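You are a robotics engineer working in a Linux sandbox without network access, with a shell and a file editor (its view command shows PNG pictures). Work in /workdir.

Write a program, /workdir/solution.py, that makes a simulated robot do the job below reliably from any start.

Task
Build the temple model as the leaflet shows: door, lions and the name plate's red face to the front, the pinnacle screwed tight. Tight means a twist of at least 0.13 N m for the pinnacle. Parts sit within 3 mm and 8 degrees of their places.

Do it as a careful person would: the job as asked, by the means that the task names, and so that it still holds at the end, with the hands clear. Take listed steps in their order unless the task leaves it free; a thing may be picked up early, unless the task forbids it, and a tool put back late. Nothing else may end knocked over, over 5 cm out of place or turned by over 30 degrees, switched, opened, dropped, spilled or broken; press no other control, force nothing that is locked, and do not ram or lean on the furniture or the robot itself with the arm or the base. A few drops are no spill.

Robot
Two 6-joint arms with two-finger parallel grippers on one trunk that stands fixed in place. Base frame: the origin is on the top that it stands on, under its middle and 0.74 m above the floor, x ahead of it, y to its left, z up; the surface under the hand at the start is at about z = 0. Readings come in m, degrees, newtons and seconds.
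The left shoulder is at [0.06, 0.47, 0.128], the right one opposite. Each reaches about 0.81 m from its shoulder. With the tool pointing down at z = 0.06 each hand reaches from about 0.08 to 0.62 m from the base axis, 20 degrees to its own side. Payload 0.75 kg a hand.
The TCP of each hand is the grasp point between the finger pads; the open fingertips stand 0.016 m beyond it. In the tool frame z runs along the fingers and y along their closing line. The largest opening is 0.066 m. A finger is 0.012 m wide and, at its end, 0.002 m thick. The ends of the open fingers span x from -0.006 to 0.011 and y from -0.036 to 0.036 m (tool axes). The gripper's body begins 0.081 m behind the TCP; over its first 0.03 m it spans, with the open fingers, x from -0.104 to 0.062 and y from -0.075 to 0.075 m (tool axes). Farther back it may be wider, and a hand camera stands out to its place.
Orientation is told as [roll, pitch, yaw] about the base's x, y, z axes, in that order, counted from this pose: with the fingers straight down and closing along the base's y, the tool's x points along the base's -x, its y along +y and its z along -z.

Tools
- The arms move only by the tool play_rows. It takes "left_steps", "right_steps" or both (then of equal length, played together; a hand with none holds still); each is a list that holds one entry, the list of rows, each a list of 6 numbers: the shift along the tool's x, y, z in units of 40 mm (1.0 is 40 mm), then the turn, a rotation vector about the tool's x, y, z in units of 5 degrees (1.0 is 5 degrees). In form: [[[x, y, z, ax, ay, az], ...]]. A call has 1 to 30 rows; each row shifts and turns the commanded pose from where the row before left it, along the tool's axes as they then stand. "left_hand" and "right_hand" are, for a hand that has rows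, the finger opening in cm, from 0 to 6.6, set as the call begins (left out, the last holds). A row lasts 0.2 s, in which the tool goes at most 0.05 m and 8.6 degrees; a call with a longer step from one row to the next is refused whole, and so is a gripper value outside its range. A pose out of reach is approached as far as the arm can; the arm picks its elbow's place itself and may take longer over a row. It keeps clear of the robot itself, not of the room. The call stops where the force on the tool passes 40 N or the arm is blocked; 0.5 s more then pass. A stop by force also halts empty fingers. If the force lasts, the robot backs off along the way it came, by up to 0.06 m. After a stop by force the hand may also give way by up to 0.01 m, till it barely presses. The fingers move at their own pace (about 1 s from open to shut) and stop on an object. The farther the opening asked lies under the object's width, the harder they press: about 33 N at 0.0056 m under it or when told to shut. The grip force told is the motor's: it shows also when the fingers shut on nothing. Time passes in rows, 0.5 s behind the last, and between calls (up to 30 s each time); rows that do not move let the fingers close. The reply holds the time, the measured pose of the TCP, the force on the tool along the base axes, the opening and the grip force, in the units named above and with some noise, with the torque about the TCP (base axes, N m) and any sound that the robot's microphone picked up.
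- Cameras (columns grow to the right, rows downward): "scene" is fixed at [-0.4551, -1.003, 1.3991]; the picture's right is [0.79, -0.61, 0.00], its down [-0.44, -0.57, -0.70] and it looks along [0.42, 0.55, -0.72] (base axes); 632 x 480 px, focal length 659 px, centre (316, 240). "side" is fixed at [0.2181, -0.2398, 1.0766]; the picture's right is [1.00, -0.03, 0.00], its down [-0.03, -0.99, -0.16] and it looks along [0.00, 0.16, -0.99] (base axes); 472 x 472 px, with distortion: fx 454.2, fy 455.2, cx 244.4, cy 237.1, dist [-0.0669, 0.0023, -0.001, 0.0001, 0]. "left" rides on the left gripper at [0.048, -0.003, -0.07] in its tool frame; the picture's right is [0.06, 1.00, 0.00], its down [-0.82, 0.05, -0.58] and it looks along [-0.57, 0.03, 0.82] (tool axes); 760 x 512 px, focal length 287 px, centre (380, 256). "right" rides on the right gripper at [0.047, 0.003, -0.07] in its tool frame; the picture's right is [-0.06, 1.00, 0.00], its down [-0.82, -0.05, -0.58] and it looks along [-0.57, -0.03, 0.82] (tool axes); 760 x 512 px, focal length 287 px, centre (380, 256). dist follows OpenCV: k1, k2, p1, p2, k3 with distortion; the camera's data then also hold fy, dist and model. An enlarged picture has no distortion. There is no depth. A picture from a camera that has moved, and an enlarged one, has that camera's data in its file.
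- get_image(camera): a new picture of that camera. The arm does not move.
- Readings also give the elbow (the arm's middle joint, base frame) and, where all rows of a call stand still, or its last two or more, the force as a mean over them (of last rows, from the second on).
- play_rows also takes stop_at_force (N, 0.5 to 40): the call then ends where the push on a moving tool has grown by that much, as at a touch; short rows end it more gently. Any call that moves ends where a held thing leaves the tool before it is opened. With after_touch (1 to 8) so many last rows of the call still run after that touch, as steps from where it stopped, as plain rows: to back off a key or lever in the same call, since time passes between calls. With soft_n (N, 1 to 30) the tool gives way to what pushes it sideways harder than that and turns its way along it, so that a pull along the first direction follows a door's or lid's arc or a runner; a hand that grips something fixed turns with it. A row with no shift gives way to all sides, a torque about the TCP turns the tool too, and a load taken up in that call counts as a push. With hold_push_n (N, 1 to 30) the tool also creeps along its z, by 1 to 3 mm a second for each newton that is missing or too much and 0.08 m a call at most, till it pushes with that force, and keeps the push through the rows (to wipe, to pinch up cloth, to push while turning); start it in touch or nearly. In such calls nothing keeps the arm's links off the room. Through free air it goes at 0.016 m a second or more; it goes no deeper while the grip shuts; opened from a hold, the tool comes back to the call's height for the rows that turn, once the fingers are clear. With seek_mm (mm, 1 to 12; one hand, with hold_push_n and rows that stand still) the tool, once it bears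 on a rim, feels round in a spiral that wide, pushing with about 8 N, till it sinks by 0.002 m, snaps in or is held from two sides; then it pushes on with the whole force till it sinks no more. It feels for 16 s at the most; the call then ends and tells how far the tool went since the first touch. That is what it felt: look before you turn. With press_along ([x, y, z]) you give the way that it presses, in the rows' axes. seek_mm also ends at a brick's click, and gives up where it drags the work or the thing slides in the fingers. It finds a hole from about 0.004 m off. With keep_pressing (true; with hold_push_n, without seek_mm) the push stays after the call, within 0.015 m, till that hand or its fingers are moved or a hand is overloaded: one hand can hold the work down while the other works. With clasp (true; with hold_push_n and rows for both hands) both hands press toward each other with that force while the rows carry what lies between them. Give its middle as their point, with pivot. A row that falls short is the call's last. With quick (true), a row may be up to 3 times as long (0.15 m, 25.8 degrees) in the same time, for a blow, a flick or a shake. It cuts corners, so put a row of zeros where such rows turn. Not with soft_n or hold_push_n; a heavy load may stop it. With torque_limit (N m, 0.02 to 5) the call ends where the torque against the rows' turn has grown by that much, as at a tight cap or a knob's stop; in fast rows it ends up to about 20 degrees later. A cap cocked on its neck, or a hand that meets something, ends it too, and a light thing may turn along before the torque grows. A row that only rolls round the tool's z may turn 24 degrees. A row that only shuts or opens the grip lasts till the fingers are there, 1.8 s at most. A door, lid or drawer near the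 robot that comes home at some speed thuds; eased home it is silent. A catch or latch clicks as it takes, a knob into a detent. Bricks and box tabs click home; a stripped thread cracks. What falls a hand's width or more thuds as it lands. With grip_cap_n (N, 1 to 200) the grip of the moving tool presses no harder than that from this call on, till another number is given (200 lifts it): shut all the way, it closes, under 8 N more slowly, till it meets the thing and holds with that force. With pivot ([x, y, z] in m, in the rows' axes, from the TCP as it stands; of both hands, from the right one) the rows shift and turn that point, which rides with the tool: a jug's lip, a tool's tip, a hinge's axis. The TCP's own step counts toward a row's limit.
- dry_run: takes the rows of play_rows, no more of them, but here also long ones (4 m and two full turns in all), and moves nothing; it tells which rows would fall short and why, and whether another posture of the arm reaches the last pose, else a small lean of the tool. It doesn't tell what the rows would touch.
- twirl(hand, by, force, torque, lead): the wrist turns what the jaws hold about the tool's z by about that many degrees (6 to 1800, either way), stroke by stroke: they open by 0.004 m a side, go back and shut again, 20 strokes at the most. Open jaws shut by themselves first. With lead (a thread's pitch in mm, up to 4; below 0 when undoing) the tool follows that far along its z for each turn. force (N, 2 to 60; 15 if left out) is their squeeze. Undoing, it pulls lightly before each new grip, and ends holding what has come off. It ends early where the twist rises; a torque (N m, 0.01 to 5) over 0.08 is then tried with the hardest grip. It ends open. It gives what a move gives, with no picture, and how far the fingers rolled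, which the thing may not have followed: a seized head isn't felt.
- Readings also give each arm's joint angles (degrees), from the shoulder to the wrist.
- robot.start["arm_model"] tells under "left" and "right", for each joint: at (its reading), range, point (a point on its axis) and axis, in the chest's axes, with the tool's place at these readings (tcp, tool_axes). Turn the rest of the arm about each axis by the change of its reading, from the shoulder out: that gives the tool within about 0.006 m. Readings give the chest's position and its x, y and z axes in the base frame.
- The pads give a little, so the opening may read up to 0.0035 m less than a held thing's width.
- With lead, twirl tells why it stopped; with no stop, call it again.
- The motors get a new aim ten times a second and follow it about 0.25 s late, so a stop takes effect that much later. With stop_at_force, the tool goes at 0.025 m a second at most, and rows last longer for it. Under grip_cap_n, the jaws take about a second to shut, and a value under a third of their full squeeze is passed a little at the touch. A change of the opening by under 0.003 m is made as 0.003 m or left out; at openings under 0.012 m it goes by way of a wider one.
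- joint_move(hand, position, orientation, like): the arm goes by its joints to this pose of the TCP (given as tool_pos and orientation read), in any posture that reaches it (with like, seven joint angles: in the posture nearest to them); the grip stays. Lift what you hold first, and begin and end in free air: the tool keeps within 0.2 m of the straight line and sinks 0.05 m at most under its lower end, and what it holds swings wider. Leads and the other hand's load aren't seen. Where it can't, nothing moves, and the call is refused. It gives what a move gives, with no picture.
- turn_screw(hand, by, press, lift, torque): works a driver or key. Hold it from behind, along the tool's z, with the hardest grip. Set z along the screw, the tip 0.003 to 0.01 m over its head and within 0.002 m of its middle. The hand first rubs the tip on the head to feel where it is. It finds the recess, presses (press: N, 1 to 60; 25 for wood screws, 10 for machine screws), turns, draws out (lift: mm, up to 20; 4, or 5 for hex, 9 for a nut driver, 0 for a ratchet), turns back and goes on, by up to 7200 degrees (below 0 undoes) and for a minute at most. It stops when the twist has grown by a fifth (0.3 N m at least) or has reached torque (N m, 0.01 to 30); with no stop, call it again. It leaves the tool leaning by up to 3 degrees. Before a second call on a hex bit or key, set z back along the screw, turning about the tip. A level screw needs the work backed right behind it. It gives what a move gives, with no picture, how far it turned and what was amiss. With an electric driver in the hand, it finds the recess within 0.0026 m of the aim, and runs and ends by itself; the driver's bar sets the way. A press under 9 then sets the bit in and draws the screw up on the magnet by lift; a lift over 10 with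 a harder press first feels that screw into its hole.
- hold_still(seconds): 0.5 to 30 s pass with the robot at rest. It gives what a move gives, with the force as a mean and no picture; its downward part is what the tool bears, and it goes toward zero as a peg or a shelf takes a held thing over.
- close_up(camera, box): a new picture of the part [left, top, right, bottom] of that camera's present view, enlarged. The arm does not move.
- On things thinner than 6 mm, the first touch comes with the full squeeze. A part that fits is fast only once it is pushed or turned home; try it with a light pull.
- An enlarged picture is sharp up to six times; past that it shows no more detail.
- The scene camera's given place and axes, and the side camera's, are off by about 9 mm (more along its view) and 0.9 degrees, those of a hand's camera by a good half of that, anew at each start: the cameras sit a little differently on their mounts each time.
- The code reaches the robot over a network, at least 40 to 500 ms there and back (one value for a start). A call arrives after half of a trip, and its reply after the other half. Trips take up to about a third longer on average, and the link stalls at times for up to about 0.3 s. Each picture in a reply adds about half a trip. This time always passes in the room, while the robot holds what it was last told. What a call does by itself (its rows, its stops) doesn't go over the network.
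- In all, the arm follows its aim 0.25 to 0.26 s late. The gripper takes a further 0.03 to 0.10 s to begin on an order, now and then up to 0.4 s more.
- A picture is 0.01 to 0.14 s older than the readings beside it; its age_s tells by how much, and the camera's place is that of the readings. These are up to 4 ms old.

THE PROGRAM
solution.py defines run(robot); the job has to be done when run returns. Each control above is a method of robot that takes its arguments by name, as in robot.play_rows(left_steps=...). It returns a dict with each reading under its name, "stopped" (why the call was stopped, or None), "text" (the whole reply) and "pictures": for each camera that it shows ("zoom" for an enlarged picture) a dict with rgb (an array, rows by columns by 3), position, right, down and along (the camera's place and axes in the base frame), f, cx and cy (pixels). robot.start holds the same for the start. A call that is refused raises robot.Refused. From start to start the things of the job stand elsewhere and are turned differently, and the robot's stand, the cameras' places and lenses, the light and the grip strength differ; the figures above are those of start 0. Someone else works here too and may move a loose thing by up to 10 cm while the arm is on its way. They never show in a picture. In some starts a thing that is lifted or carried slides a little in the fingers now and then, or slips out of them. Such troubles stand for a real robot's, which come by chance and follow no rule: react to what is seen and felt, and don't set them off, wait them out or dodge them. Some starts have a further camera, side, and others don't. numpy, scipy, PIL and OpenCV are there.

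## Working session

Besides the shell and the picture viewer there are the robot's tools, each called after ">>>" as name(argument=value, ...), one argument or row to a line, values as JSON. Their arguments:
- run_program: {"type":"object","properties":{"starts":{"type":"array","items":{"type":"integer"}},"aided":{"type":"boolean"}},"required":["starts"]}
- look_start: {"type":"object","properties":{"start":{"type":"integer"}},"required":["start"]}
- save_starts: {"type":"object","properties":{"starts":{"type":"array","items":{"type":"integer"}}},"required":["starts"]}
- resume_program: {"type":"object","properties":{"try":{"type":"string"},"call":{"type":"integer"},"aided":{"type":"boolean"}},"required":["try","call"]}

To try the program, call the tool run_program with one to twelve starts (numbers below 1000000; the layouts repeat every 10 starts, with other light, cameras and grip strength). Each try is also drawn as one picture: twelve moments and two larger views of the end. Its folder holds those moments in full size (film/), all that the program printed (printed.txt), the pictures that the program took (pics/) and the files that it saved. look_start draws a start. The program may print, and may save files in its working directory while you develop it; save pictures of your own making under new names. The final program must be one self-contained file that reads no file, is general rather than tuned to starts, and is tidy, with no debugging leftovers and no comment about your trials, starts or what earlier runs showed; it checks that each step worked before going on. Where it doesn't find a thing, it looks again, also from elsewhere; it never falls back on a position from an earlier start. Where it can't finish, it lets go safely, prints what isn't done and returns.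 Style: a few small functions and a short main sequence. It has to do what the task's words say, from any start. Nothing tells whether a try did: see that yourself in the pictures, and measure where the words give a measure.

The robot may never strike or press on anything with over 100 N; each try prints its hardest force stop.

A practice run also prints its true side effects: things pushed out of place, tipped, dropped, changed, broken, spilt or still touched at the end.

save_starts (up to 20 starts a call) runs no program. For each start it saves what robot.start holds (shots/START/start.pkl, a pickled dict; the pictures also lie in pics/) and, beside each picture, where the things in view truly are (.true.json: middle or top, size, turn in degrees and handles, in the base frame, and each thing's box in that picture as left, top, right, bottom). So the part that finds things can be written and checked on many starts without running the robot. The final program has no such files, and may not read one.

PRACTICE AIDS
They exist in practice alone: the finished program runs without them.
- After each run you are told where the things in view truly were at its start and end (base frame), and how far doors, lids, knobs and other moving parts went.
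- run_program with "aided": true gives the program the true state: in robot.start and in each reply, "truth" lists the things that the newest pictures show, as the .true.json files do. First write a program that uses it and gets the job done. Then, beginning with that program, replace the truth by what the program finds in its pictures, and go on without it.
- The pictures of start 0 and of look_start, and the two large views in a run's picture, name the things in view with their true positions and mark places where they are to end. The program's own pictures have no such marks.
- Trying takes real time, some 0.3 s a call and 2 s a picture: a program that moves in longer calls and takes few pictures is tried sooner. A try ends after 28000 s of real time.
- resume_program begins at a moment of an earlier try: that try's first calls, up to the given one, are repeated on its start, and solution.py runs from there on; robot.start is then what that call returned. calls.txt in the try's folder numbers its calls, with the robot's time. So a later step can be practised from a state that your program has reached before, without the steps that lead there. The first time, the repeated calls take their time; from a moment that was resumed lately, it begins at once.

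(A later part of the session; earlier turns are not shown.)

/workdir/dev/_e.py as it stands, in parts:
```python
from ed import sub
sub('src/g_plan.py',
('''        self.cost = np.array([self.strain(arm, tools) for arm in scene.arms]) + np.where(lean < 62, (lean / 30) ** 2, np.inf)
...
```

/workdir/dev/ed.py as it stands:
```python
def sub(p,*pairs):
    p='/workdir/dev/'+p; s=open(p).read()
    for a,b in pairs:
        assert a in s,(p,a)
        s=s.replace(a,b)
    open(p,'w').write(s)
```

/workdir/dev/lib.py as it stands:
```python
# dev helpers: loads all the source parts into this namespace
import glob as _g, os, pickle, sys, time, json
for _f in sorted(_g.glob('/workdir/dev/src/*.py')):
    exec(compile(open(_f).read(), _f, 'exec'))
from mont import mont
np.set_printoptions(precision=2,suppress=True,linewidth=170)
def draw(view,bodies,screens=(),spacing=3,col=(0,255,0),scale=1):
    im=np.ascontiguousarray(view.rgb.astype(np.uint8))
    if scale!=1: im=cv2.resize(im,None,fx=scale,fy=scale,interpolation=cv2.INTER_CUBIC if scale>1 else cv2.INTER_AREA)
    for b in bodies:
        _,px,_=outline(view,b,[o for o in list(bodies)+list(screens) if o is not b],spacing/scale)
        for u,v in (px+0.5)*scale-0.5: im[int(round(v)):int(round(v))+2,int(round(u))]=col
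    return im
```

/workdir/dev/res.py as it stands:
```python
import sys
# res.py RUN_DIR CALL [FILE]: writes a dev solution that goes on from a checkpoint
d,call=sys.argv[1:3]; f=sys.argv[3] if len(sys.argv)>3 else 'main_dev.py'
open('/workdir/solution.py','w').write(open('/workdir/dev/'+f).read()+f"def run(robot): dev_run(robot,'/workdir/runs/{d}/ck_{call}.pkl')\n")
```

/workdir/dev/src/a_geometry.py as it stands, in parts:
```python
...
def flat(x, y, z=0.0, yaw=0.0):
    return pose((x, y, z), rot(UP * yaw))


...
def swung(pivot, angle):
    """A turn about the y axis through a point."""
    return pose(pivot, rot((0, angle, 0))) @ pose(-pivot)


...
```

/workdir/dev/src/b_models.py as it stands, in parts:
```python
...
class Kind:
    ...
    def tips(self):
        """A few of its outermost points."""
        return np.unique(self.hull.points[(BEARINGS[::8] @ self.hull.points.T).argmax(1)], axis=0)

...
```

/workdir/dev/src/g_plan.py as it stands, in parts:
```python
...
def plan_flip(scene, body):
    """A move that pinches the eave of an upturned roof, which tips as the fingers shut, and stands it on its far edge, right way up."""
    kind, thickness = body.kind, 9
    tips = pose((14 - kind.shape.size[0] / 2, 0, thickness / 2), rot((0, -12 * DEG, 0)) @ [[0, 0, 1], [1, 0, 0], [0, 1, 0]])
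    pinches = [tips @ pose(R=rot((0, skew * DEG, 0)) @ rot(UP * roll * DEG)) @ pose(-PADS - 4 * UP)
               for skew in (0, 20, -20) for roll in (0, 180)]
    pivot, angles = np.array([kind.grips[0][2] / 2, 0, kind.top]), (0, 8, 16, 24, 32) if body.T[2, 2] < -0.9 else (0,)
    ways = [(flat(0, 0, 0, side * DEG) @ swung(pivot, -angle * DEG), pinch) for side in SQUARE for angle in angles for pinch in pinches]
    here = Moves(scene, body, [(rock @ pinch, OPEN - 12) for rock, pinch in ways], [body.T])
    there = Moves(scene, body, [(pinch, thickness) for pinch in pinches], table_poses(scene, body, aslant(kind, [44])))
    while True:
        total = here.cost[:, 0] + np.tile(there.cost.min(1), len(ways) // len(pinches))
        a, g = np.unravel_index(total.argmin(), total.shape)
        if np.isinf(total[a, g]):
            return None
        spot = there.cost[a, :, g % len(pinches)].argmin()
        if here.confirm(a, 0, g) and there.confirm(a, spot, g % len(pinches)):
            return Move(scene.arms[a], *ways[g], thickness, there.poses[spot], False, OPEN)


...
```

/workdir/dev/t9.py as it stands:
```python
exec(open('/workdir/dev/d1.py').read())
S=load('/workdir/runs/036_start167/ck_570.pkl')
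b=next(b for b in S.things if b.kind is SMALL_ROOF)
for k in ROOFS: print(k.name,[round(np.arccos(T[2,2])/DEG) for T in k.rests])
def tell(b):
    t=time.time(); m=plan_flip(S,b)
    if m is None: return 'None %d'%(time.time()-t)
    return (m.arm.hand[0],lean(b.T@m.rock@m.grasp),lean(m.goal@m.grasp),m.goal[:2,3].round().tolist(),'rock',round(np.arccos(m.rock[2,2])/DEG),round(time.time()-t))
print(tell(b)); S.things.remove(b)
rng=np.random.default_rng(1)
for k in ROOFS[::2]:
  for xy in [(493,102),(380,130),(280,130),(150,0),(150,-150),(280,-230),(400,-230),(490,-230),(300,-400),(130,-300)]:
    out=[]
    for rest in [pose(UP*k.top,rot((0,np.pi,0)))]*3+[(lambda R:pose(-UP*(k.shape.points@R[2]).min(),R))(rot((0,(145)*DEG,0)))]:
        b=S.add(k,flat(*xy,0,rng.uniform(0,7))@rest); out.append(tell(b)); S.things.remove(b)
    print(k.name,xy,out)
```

```bash
cd /workdir/dev; export OMP_NUM_THREADS=1 OPENBLAS_NUM_THREADS=1; python - <<'E'
from ed import sub
sub('src/g_plan.py',('''    pivot, angles = np.array([kind.grips[0][2] / 2, 0, kind.top]), (0, 8, 16, 24, 32) if body.T[2, 2] < -0.9 else (0,)
    ways = [(flat(0, 0, 0, side * DEG) @ swung(pivot, -angle * DEG), pinch) for side in SQUARE for angle in angles for pinch in pinches]
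''','''    pivot = np.array([kind.grips[0][2] / 2, 0, kind.top])
    rocks = [swung(pivot, -rise / norm(pivot - tips[:3, 3])) @ swung(tips[:3, 3], -wobble * DEG)
             for rise, wobble in [(0, 0), (0, 10)] + [(9, 10), (18, 10)] * (body.T[2, 2] < -0.9).item()]
    ways = [(flat(0, 0, 0, side * DEG) @ rock, pinch) for side in SQUARE for rock in rocks for pinch in pinches]
'''))
E
python t9.py | sed 's/, .rock.,/ r/g; s/\.0//g'; python res.py 036_start167 570; cat ../solution.py
```

```text
large roof [0]
middle roof [0]
small roof [0]
('l', 41, 60, [416, 150] r 35, 0)
large roof (493, 102) [('l', 54, 58, [413, 185] r 24, 0), ('l', 54, 58, [413, 185] r 24, 0), ('l', 57, 60, [410, 194] r 24, 0), ('l', 61, 60, [413, 185] r 10, 0)]
large roof (380, 130) [('l', 54, 58, [383, 185] r 24, 0), ('l', 54, 58, [383, 185] r 24, 0), ('l', 54, 58, [383, 185] r 24, 0), ('l', 33, 58, [383, 185] r 10, 0)]
large roof (280, 130) [('l', 54, 58, [323, 185] r 24, 0), ('l', 54, 58, [323, 185] r 24, 0), ('l', 54, 58, [323, 185] r 24, 0), ('l', 33, 58, [323, 185] r 10, 0)]
large roof (150, 0) [('l', 57, 60, [95, -173] r 24, 0), ('l', 57, 60, [233, 175] r 24, 0), 'None 0', 'None 0']
large roof (150, -150) [('r', 54, 58, [113, -155] r 24, 0), ('r', 54, 58, [113, -155] r 24, 0), ('r', 57, 60, [110, -146] r 24, 0), ('r', 33, 58, [113, -155] r 10, 0)]
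large roof (280, -230) [('r', 54, 58, [305, -277] r 24, 0), ('r', 54, 58, [305, -277] r 24, 0), ('r', 54, 58, [305, -277] r 24, 0), ('r', 38, 60, [314, -280] r 10, 0)]
large roof (400, -230) [('r', 54, 58, [374, -280] r 24, 0), ('r', 54, 58, [374, -280] r 24, 0), ('r', 54, 58, [374, -280] r 24, 0), 'None 0']
large roof (490, -230) [('r', 54, 58, [413, -295] r 24, 0), 'None 0', 'None 0', 'None 0']
large roof (300, -400) [('r', 54, 58, [305, -257] r 24, 0), ('r', 54, 58, [305, -257] r 24, 0), ('r', 54, 58, [305, -257] r 24, 0), ('r', 33, 58, [305, -257] r 10, 0)]
large roof (130, -300) [('r', 54, 58, [236, -260] r 24, 0), ('r', 57, 60, [263, -275] r 24, 0), ('r', 54, 58, [236, -260] r 24, 0), ('r', 33, 58, [236, -260] r 10, 0)]
small roof (493, 102) [('l', 43, 58, [436, 155] r 35, 0), ('l', 43, 58, [436, 155] r 35, 0), ('l', 47, 60, [416, 150] r 35, 1), ('l', 33, 58, [436, 155] r 10, 0)]
small roof (380, 130) [('l', 43, 58, [376, 155] r 35, 0), ('l', 43, 58, [376, 155] r 35, 0), ('l', 43, 58, [376, 155] r 35, 0), 'None 0']
small roof (280, 130) [('l', 43, 58, [316, 155] r 35, 0), ('l', 43, 58, [316, 155] r 35, 0), ('l', 43, 58, [316, 155] r 35, 0), ('l', 38, 60, [314, 160] r 10, 0)]
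small roof (150, 0) [('l', 43, 58, [120, -44] r 35, 0), ('l', 43, 58, [120, -44] r 35, 0), ('l', 43, 58, [120, -44] r 35, 0), ('l', 38, 60, [120, 46] r 10, 0)]
small roof (150, -150) [('l', 43, 58, [90, -224] r 35, 0), ('l', 43, 58, [120, -104] r 35, 0), ('r', 43, 58, [120, -86] r 35, 0), ('r', 33, 58, [134, -90] r 10, 0)]
small roof (280, -230) [('r', 43, 58, [316, -265] r 35, 0), ('r', 43, 58, [316, -265] r 35, 0), ('r', 43, 58, [316, -265] r 35, 0), ('r', 33, 58, [316, -265] r 10, 0)]
small roof (400, -230) [('r', 43, 58, [376, -265] r 35, 0), ('r', 43, 58, [376, -265] r 35, 0), ('r', 43, 58, [376, -265] r 35, 0), ('r', 33, 58, [376, -265] r 10, 0)]
small roof (490, -230) [('r', 43, 58, [425, -254] r 35, 0), ('r', 47, 60, [425, -254] r 35, 0), ('r', 43, 58, [425, -254] r 35, 0), ('r', 33, 58, [425, -254] r 10, 0)]
small roof (300, -400) [('r', 43, 58, [316, -245] r 35, 0), ('r', 43, 58, [316, -245] r 35, 0), ('r', 43, 58, [316, -245] r 35, 0), ('r', 33, 58, [316, -245] r 10, 0)]
small roof (130, -300) [('r', 43, 58, [256, -245] r 35, 0), ('r', 43, 58, [256, -245] r 35, 0), ('r', 43, 58, [256, -245] r 35, 0), ('r', 33, 58, [256, -245] r 10, 0)]
import sys
sys.path.insert(0,'/workdir/dev')
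exec(open('/workdir/dev/lib.py').read()); exec(open('/workdir/dev/harness.py').read())
run=dev_run
def run(robot): dev_run(robot,'/workdir/runs/036_start167/ck_570.pkl')
```

```bash
cd /workdir; ls; ls dev; ls runs | tail -5; cat solution.py | head -60; wc -l dev/src/*.py
```

```text
dev
pics
runs
shots
solution.py
start0
__pycache__
_e.py
a1.py
a2.py
a3.py
build.py
c1.py
cal.pkl
cal_20.pkl
cal_21.pkl
cal_22.pkl
cal_23.pkl
cal_25.pkl
cal_26.pkl
cal_27.pkl
cal_28.pkl
cal_29.pkl
cases.py
col.pkl
d1.py
drift_test.py
drop_test.py
drops.py
e1.py
e2.py
ed.py
err.pkl
err2.pkl
f1.py
fake.py
h1.py
h2.py
h3.py
harness.py
kin.py
lg.sh
lib.py
log.txt
m.png
m2.png
m3.py
m_scene.png
main_dev.py
measure.py
measure2.py
mine_insp.py
mine_measure.py
mont.py
o1.txt
o2.txt
old
p1.py
p2.py
params.json
pics.py
pl1.py
plate_test.py
plot.py
pmodels.py
res.py
s1.py
s2.py
s3.py
s4.py
s5.py
s6.py
screw_test.py
show.py
src
st1.py
sum5.py
summ.py
survey.py
t1.py
t2.py
t3.py
t4.py
t5.py
t6.py
t7.py
t8.py
t9.py
w2.py
why.py
036_start167
036_start168
036_start169
036_start175
036_start177
import sys
sys.path.insert(0,'/workdir/dev')
exec(open('/workdir/dev/lib.py').read()); exec(open('/workdir/dev/harness.py').read())
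run=dev_run
def run(robot): dev_run(robot,'/workdir/runs/036_start167/ck_570.pkl')
   181 dev/src/a_geometry.py
   165 dev/src/b_models.py
   174 dev/src/c_vision.py
    79 dev/src/d_kin.py
   196 dev/src/e_arm.py
   140 dev/src/f_scene.py
   234 dev/src/g_plan.py
   139 dev/src/h_search.py
   120 dev/src/h_stray.py
    87 dev/src/i_work.py
   275 dev/src/j_survey.py
   401 dev/src/k_build.py
   100 dev/src/l_screw.py
    25 dev/src/m_main.py
  2316 total
```

>>> resume_program(
  try="036_start167",
  call=570,
  aided=true,
)

```text
start 167: the program crashed; ended at 1118 s after 8 calls; force stops 0; side effects: tm roof2 is still touched; picture: runs/037_start167/film.png
truly, at the start (base frame, m): stair middle [0.257, 0.095, 0.025], turned -92.0 degrees; guardian lion middle [0.135, 0.075, 0.025], turned -103.0 degrees; guardian lion middle [0.347, 0.123, 0.025], turned -27.0 degrees; little stupa middle [0.416, 0.134, 0.025], turned 113.0 degrees; little stupa middle [0.298, 0.165, 0.025], turned 174.0 degrees; name plate middle [0.524, 0.177, 0.02], turned -94.0 degrees; ground storey middle [0.65, 0.172, 0.041], turned -15.0 degrees; large roof middle [0.05, -0.191, 0.015], turned 20.0 degrees; middle storey middle [0.06, 0.143, 0.03], turned -18.0 degrees; middle roof middle [0.271, -0.263, 0.013], turned 54.0 degrees; top storey middle [0.424, 0.257, 0.032], turned -108.0 degrees; small roof middle [0.404, -0.433, 0.013], turned 29.0 degrees; lotus ring middle [0.221, -0.431, 0.004], turned 125.0 degrees; pinnacle middle [0.274, -0.417, 0.02], turned -102.0 degrees; temple base middle [0.328, -0.05, 0.033], turned -90.0 degrees; slotted block middle [0.524, 0.177, 0.007], turned -94.0 degrees
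truly, at the end (base frame, m): stair middle [0.299, -0.051, 0.037], turned -90.0 degrees; guardian lion middle [0.264, -0.012, 0.037], turned -90.0 degrees; guardian lion middle [0.264, -0.09, 0.037], turned -90.0 degrees; little stupa middle [0.264, -0.134, 0.037], turned 0.0 degrees; little stupa middle [0.264, 0.032, 0.037], turned 180.0 degrees; name plate middle [0.228, -0.051, 0.024], turned -90.0 degrees; ground storey middle [0.365, -0.051, 0.095], turned -90.0 degrees; large roof middle [0.365, -0.051, 0.111], turned -90.0 degrees; middle storey middle [0.364, -0.051, 0.155], turned 0.0 degrees; middle roof middle [0.364, -0.052, 0.16], turned 0.0 degrees; top storey middle [0.364, -0.051, 0.205], turned -90.0 degrees; small roof middle [0.489, 0.096, 0.018], turned 163.0 degrees; lotus ring middle [0.221, -0.431, 0.004], turned 125.0 degrees; pinnacle middle [0.274, -0.417, 0.02], turned -102.0 degrees; slotted block middle [0.525, 0.181, 0.007], turned -97.0 degrees; temple base middle [0.329, -0.05, 0.033], turned -90.0 degrees
Traceback (most recent call last):
  File "solution.py", line 5, in run
    def run(robot): dev_run(robot,'/workdir/runs/036_start167/ck_570.pkl')
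                    ~~~~~~~^^^^^^^^^^^^^^^^^^^^^^^^^^^^^^^^^^^^^^^^^^^^^^^
  File "<string>", line 152, in dev_run
  File "/workdir/dev/src/m_main.py", line 9, in clear_hands
    empty_hand(scene, arm)
    ~~~~~~~~~~^^^^^^^^^^^^
  File "/workdir/dev/src/k_build.py", line 346, in empty_hand
    if arm.emptied or arm.load and on_rod(scene, arm.load.kind, held_pose(arm), 35):
       ^^^^^^^^^^^
  File "/workdir/dev/src/e_arm.py", line 78, in emptied
    return self.load and self.width < min(3, 0.3 * self.load.width)
                                                   ^^^^^^^^^^^^^^^
AttributeError: 'Body' object has no attribute 'width'
```

```bash
cd /workdir/dev; cat src/g_plan.py src/i_work.py
```

```text
# ---------------------------------------------------------------- planning

SIGHT = rot([0, -12 * DEG, 0])
Move = collections.namedtuple('Move', 'arm rock grasp width goal direct play', defaults=[14])
LEANS = np.array([5, 10, 17, 25, 35, 44, 52, 60, 70, 90, 107])


def grasps_of(kind):
    """Tool poses in the part's frame, and the part's width at each."""
    rows = []
    for point, angles, width in kind.grips:
        for angle, lean in itertools.product(angles, np.r_[0, LEANS, -LEANS] * DEG):
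            R = rot(UP * angle * DEG) @ DOWN @ rot([0, lean, 0])
            rows.append((pose(point + UP * 2.5 * abs(np.sin(2 * lean)) - R @ PADS, R), width))
    return rows


def backed(T, distance):
    return T @ pose((0, 0, -distance))


def standoff(kind):
    """How far the hand backs off from a grasp to be clear of the part."""
    return kind.shape.size[2] - kind.grips[0][0][2] + 28


def held_solid(kind, T):
    return Solid(apply(T, kind.hull.points))


class Moves:
    """The cost of holding a part at each of some poses, for each arm and grasp; the room is consulted on demand."""

    def __init__(self, scene, body, grasps, poses, rise=25):
        self.scene, self.body, self.poses, self.rise = scene, body, np.array(poses), rise
        self.grasps, self.widths = map(np.array, zip(*grasps))
        lean = np.arccos(np.clip(-self.poses[:, 2, :3] @ self.grasps[:, :3, 2].T, -1, 1)) / DEG
        p, g = np.nonzero(lean < 62)
        self.cost = np.full((2, *lean.shape), np.inf)
        self.cost[:, p, g] = [self.strain(arm, self.poses[p] @ self.grasps[g]) for arm in scene.arms]
        self.cost += (lean / 30) ** 2 + norm(self.grasps[:, :3] @ np.r_[PADS, 1] - body.kind.grips[0][0], axis=1) / 40
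        self.known = np.isinf(self.cost)
        self.cloud = scene.obstacles([body])

    def stations(self, arm, tools):
        return [arm.solve(T) for T in (tools, lifted(tools, self.rise), backed(tools, standoff(self.body.kind)))]

    def strain(self, arm, tools):
        at, above, near = self.stations(arm, tools)
        leap = np.maximum(np.abs(above - at), np.abs(near - at)).max(-1) > 40 * DEG
        return np.where(leap, np.inf, arm.chain.strain(at) + (arm.chain.strain(above) + arm.chain.strain(near)) / 4)

    def confirm(self, a, p, g):
        """Adds the cost of coming near other things; True if that was known before."""
        if self.known[a, p, g]:
            return True
        arm, cloud, width, kind = self.scene.arms[a], self.cloud, self.widths[g], self.body.kind
        at, above, near = self.stations(arm, self.poses[p] @ self.grasps[g])
        tight = clearance(arm, at, width + 10, np.vstack([cloud, dots(self.poses[p], kind.shape)]))
        around = min(clearance(arm, q, width + 12, cloud[cloud[:, 2] > self.poses[p][2, 3] + 8], floor=False) for q in (at, above, near))
        self.cost[a, p, g] += np.inf if min(tight, around) < 0.5 else max(0, 8 - around) / 4
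        self.known[a, p, g] = True
        return False

    def best(self):
        """The arm, pose and grasp of least cost, or None."""
        while np.isfinite(self.cost.min()):
            index = np.unravel_index(self.cost.argmin(), self.cost.shape)
            if self.confirm(*index):
                return index
        return None


def free_spots(scene, body, around, radius):
    """Places on the table with room for the part and for the fingers."""
    grid = np.mgrid[-radius:radius + 1:30, -radius:radius + 1:30].reshape(2, -1).T + around[:2]
    grid = grid[(grid[:, 0] > 70) & (grid[:, 0] < 600) & (np.abs(grid[:, 1]) < 520)]
    cloud = scene.obstacles([body])[::3]
    cloud = cloud[cloud[:, 2] - cloud[:, 3] < 120]
    room = np.array([(norm(cloud[:, :2] - spot, axis=1) - cloud[:, 3]).min() for spot in grid])
    return grid[room > min(norm(body.shape.size[:2]) / 2 + 22, room.max() - 10)]


def table_poses(scene, body, rests):
    """Poses in which the part may be left on the table for a while."""
    spots = free_spots(scene, body, np.array([280, np.clip(body.T[1, 3], -300, 100)]), 245)
    spots = spots[norm(spots - (body.T[:2, 3] + scene.base.T[:2, 3]) / 2, axis=1).argsort()][:120:min(4, len(spots) // 30 + 1)]
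    return [flat(*spot, 0, turn * DEG) @ T for spot in spots for T in rests for turn in range(0, body.kind.period(T), 30)]


def spare_grasps(scene, body):
    """A few grasps for which there is room: from any side, and on flat faces also with the very fingertips."""
    rows, clear = [], []
    for point, angles, width in body.kind.spare:
        for angle, lean, shallow in itertools.product(angles, range(0, 360, 15), {0, (width / 2 - 2) * (angles is not ROUND)}):
            R = rot(UP * angle * DEG) @ DOWN @ rot([0, lean * DEG, 0])
            rows.append((backed(pose(point - R @ PADS, R), shallow), width))
    here = Moves(scene, body, rows, [body.T])
    for _, _, g in itertools.islice(iter(here.best, None), 16):
        clear.append(rows[g])
        here.cost[..., norm(here.grasps[:, :3, :3] - rows[g][0][:3, :3], axis=(1, 2)) < 0.1] = np.inf
    return clear


def plan_move(scene, body, goals, seated, spare):
    """The next move: to a goal, or to a stopover from which a goal is in reach. The fingers may rock the plate as they shut."""
    angles = np.array([0, 7, -7, 14, -14] if body.kind is PLATE else [0])
    rocks, grasps = [swung(21 * UP, angle * DEG) for angle in angles], grasps_of(body.kind) + spare
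    here = Moves(scene, body, grasps, body.T @ rocks)
    via = Moves(scene, body, grasps, table_poses(scene, body, body.kind.rests[:1 if seated else 5]))
    there = Moves(scene, body, grasps, goals, body.kind.goes_in + 22 if seated else 25)
    here.cost += np.abs(angles)[:, None] / 5
    there.cost[..., len(grasps) - len(spare):] += np.inf if seated else 1
    while True:
        last = there.cost.min(1)
        onward = via.cost + last[:, None]
        detour = via.cost + onward.min((0, 2))[:, None] + 4
        total = here.cost.min(1) + np.minimum(last, detour.min(1))
        a, g = b, h = np.unravel_index(total.argmin(), total.shape)
        if np.isinf(total[a, g]):
            return None
        legs = [(here, a, here.cost[a, :, g].argmin(), g)]
        if detour[a, :, g].min() < last[a, g]:
            spot = detour[a, :, g].argmin()
            b, h = np.unravel_index(onward[:, spot].argmin(), total.shape)
            legs += [(via, a, spot, g), (via, b, spot, h)]
        legs.append((there, b, there.cost[b, :, h].argmin(), h))
        if all(moves.confirm(*index) for moves, *index in legs):
            moves, _, goal, _ = legs[1]
            return Move(scene.arms[a], rocks[legs[0][2]], *grasps[g], moves.poses[goal], seated and moves is there)


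def plan_pinch(scene, body):
    """A move that takes the plate, which lies flat, by its long edges and near one end; best with the arm farther from the base."""
    grasps = []
    for side, end, angle, lean in itertools.product((1, -1), (26, -26), (0, 180), np.arange(-32, 33, 8) * DEG):
        R = np.array([[0, 0, side], [side, 0, 0], [0, 1, 0]]) @ rot(UP * angle * DEG) @ DOWN @ rot([0, lean, 0])
        grasps.append((pose((side * (0.7 + 7 * abs(np.sin(lean))), end, 15) - R @ (PADS + 5 * UP), R), 30))
    here = Moves(scene, body, grasps, [body.T])
    here.cost[int(scene.base.T[1, 3] < 0)] += 4
    best = here.best()
    return best and Move(scene.arms[best[0]], np.eye(4), *grasps[best[2]], None, False)


def aslant(kind, tilts):
    """The part tilted by so many degrees on its front or back edge."""
    return [swung(np.sign([tilt, 0, 0]) * kind.shape.size / 2, tilt * DEG) for tilt in tilts]


def plan_flip(scene, body):
    """A move that pinches the eave of an upturned roof, which tips as the fingers shut, and stands it on its far edge, right way up."""
    kind, thickness = body.kind, 9
    tips = pose((14 - kind.shape.size[0] / 2, 0, thickness / 2), rot((0, -12 * DEG, 0)) @ [[0, 0, 1], [1, 0, 0], [0, 1, 0]])
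    pinches = [tips @ pose(R=rot((0, skew * DEG, 0)) @ rot(UP * roll * DEG)) @ pose(-PADS - 4 * UP)
               for skew in (0, 20, -20) for roll in (0, 180)]
    pivot = np.array([kind.grips[0][2] / 2, 0, kind.top])
    rocks = [swung(pivot, -rise / norm(pivot - tips[:3, 3])) @ swung(tips[:3, 3], -wobble * DEG)
             for rise, wobble in [(0, 0), (0, 10)] + [(9, 10), (18, 10)] * (body.T[2, 2] < -0.9).item()]
    ways = [(flat(0, 0, 0, side * DEG) @ rock, pinch) for side in SQUARE for rock in rocks for pinch in pinches]
    here = Moves(scene, body, [(rock @ pinch, OPEN - 12) for rock, pinch in ways], [body.T])
    there = Moves(scene, body, [(pinch, thickness) for pinch in pinches], table_poses(scene, body, aslant(kind, [44])))
    while True:
        total = here.cost[:, 0] + np.tile(there.cost.min(1), len(ways) // len(pinches))
        a, g = np.unravel_index(total.argmin(), total.shape)
        if np.isinf(total[a, g]):
            return None
        spot = there.cost[a, :, g % len(pinches)].argmin()
        if here.confirm(a, 0, g) and there.confirm(a, spot, g % len(pinches)):
            return Move(scene.arms[a], *ways[g], thickness, there.poses[spot], False, OPEN)


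def plan_hand_over(scene, giver, seat):
    """A pose in the air at which each hand leans toward its own side, and the move that takes the plate from there."""
    a, taker, held, plate = scene.arms.index(giver), scene.other(giver), inv(giver.load.T), Body(PLATE.shape, seat, PLATE)
    poses = [flat(x, y, z, turn * DEG) @ swung(0 * UP, tilt * DEG) for x, y, z, turn, tilt
             in itertools.product((200, 270, 340), (-110, 0, 110), (150, 200), range(0, 360, 30), (45, -45))]
    poses = [T for T in poses if (T @ held)[1, 2] * np.sign(giver.chain.shoulder[1]) < -0.4]
    grasps = [(T, width) for T, width in grasps_of(PLATE) if -np.sign(held[1, 3]) * T[1, 3] > 15]
    there, offered = Moves(scene, plate, grasps, [seat], 30), Moves(scene, plate, [(held, 30)], poses)
    taken = Moves(scene, plate, grasps, poses)
    while True:
        total = offered.cost[a] + taken.cost[1 - a] + there.cost[1 - a]
        p, g = np.unravel_index(total.argmin(), total.shape)
        if np.isinf(total[p, g]):
            raise Trouble("the name plate can't be handed over")
        if there.confirm(1 - a, 0, g) and offered.confirm(a, p, 0) and taken.confirm(1 - a, p, g):
            if clearance(taker, taker.solve(poses[p] @ grasps[g][0]), 17, arm_spheres(giver, giver.solve(poses[p] @ held))) > 6:
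                return poses[p], Move(taker, np.eye(4), *grasps[g], seat, True)
            taken.cost[:, p, g] = np.inf


def hoisted(arm, q, height, pull, ahead):
    """The posture with the tool at least this high and this far ahead, drawn toward the shoulder as far as that takes."""
    T = arm.tool(q)
    inward = unit((arm.chain.shoulder - T[:3, 3]) * (1, 1, 0))
    T = pose(np.maximum(0, (ahead - T[0, 3], 0, height - T[2, 3]))) @ T
    options = arm.solve(np.array([pose(inward * d) @ T for d in range(pull, pull + 200, 15)]))
    easy = (arm.chain.strain(options) < 2.5) & (np.abs(options - q).max(1) < 90 * DEG)
    return options[easy.argmax()] if easy.any() else q - (0, (height - arm.tool(q)[2, 3] > 0) * 12 * DEG, 0, 0, 0, 0)


def plan_route(scene, arm, goal):
    """Postures that lead to the goal over and around all things, or None."""
    cloud, load = scene.obstacles(arms=[scene.other(arm)]), arm.load and held_solid(arm.load.kind, arm.load.T)
    ends = [(arm.tool(q)[:3, 3], clearance(arm, q, arm.width, cloud, load)) for q in (arm.q, goal)]

    def is_free(q, berth):
        at = arm.tool(q)[:3, 3]
        need = min(berth, *[room - 3 + 0.15 * norm(at - end) for end, room in ends])
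        return clearance(arm, q, arm.width, cloud, load, need) >= need

    hangs = 16 if load is None else max(16, load.points[:, 2].max())
    detours = sorted(itertools.product(range(60, 341, 40), (0, 70, 140), (0, 130)), key=sum)
    for berth, (height, pull, ahead) in itertools.product((25, 8), detours):
        path = [arm.q, *[hoisted(arm, q, height + hangs, pull, ahead) for q in (arm.q, goal)], goal]
        trial = [q for a, b in zip(path, path[1:]) for q in np.linspace(a, b, int(norm((b - a) * (5, 5, 4, 2, 2, 1)) * 5) + 2)[1:]]
        if all(is_free(trial[k], berth) for k in spread(len(trial)).argsort()[::-1]):
            return path[1:]
    return None


def viewpoints(arm, target, distance, lowest=35, count=600):
    """Postures in which the camera has the target before it, clear of the fingers, and where the camera then is."""
    angles = RANDOM.uniform((-180, 90 + lowest, -180), (180, 178, 180), (count, 3))
    R = Rotation.from_euler('ZYZ', angles, degrees=True).as_matrix()
    eyes = target - R[:, :, 2] * RANDOM.uniform(distance, 1.4 * distance, (count, 1))
    T = np.tile(np.eye(4), (count, 1, 1))
    T[:, :3, :3] = R @ SIGHT.T
    T[:, :3, 3] = eyes - T[:, :3, :3] @ arm.eye[:3, 3]
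    q = arm.solve(T)
    usable = (arm.chain.strain(q) < 3) & (T[:, 2, 2] < -0.3)
    return q[usable], eyes[usable]


# ---------------------------------------------------------------- moving about and looking

PARKED = {'left': pose((300, 540, 260), DOWN), 'right': pose((300, -540, 260), DOWN)}


def go(scene, arm, goal, alone=True):
    """Takes the arm to a posture; the other arm, if it is empty, first gets out of the way."""
    if alone and not scene.other(arm).load:
        park(scene, scene.other(arm))
    for _ in range(3):
        arm.sync()
        path = plan_route(scene, arm, goal)
        if path is None:
            raise Trouble('no free way for the %s arm' % arm.hand)
        if arm.follow(path):
            return
    raise Trouble('the %s arm is held up on its way' % arm.hand)


def park(scene, arm):
    if norm(gap(PARKED[arm.hand], arm.tool())[:3]) > 80:
        go(scene, arm, arm.solve(PARKED[arm.hand]), alone=False)


def visible_share(scene, arm, q, body):
    eye, tool = arm.camera(q)[:3, 3], arm.tool(q)
    points = apply(body.T, visible_edges(body.shape, apply(inv(body.T), eye), body.shape.reach / 6)[0])
    return 1 - hidden(eye, points, scene.around(body) + [Body(shape, tool @ T) for shape, T in arm.riders()]).mean()


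def by_nearness(scene, point):
    return sorted(scene.arms, key=lambda arm: norm(point - arm.chain.shoulder) + norm(point - arm.tool()[:3, 3]))


def face(scene, arm, body, distance, liking=None, lowest=35):
    """Takes the arm where its camera sees the body well; liking gives each posture and eye a further cost."""
    q, eyes = viewpoints(arm, body.middle, distance, lowest, 2000)
    cost = arm.chain.strain(q) / 2 + norm((q - arm.q) * (1.5, 1.5, 1.5, 1, 1, 0.7), axis=1) + (liking(q, eyes) if liking else 0)
    cloud = scene.obstacles(arms=[other for other in scene.arms if other.load and other is not arm])
    for share, k in itertools.product((0.65, 0.35), cost.argsort()[:150]):
        if clearance(arm, q[k], arm.width, cloud) > 35 and visible_share(scene, arm, q[k], body) > share:
            go(scene, arm, q[k])
            return True
    return False


def measure(scene, view, body, radius, turn):
    """The body as the picture has it, up to so many mm and degrees from where it is thought to be; None if it isn't there."""
    screens, covariance = scene.around(body), doubt(2, 2, lever=body.T[:3, 3] - body.middle)
    seen = Body(body.shape, body.T, body.kind)
    match = refit([view], seen, screens, covariance, 0)
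    if match > 0.66:
        return seen
    slack = np.clip(body.shape.reach / 25, 1.2, 2.5)
    poses = turns_of(body.T, range(-turn, turn + 1, 3) if body.kind.turns or not body.upright else [0])
    before = [other for other in screens if norm(view.local(other.middle)) < norm(view.local(body.middle)) and other.placed]
    score, T = search([view], body.shape, poses, grid(radius, slack), slack, before)
    rival = Body(body.shape, T, body.kind)
    rival_match = refit([view], rival, screens, covariance, 6)
    if rival_match > match + 0.08:
        seen, match = rival, rival_match
    elif match < 0.55 and norm(rival.middle - seen.middle) > 2:
        return None
    raised = body.placed and seen.middle[2] > body.middle[2] + 4
    return seen if match > 0.45 and score + match > 1.1 and not raised else None


def learn(scene, view, body, seen):
    scene.sightings.append(Sighting(view, seen, scene.around(body), body))
    scene.adjust()
    view.refresh()


def sight(scene, arm, body, radius, turn=0):
    """Takes a picture of a thing and learns from it, if it is there. If the base has moved, so has all that is on it."""
    view = arm.snap(body.points, min(radius + 4, 16))
    seen = measure(scene, view, body, radius, turn)
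    if seen is None:
        return False
    shift = flat(*seen.middle[:2], 0, yaw_of(seen.T @ inv(body.T))) @ pose(-body.middle * (1, 1, 0))
    if norm(apply(shift, body.points) - body.points, axis=1).max() > (1.5 if body is scene.base else 2.5):
        for thing in [body] + [thing for thing in scene.things if thing.placed and body is scene.base]:
            scene.move(thing, shift @ thing.T, inv(thing.prior) + doubt((3, 3, 0), (0, 0, 2)))
    learn(scene, view, body, seen)
    return True
```

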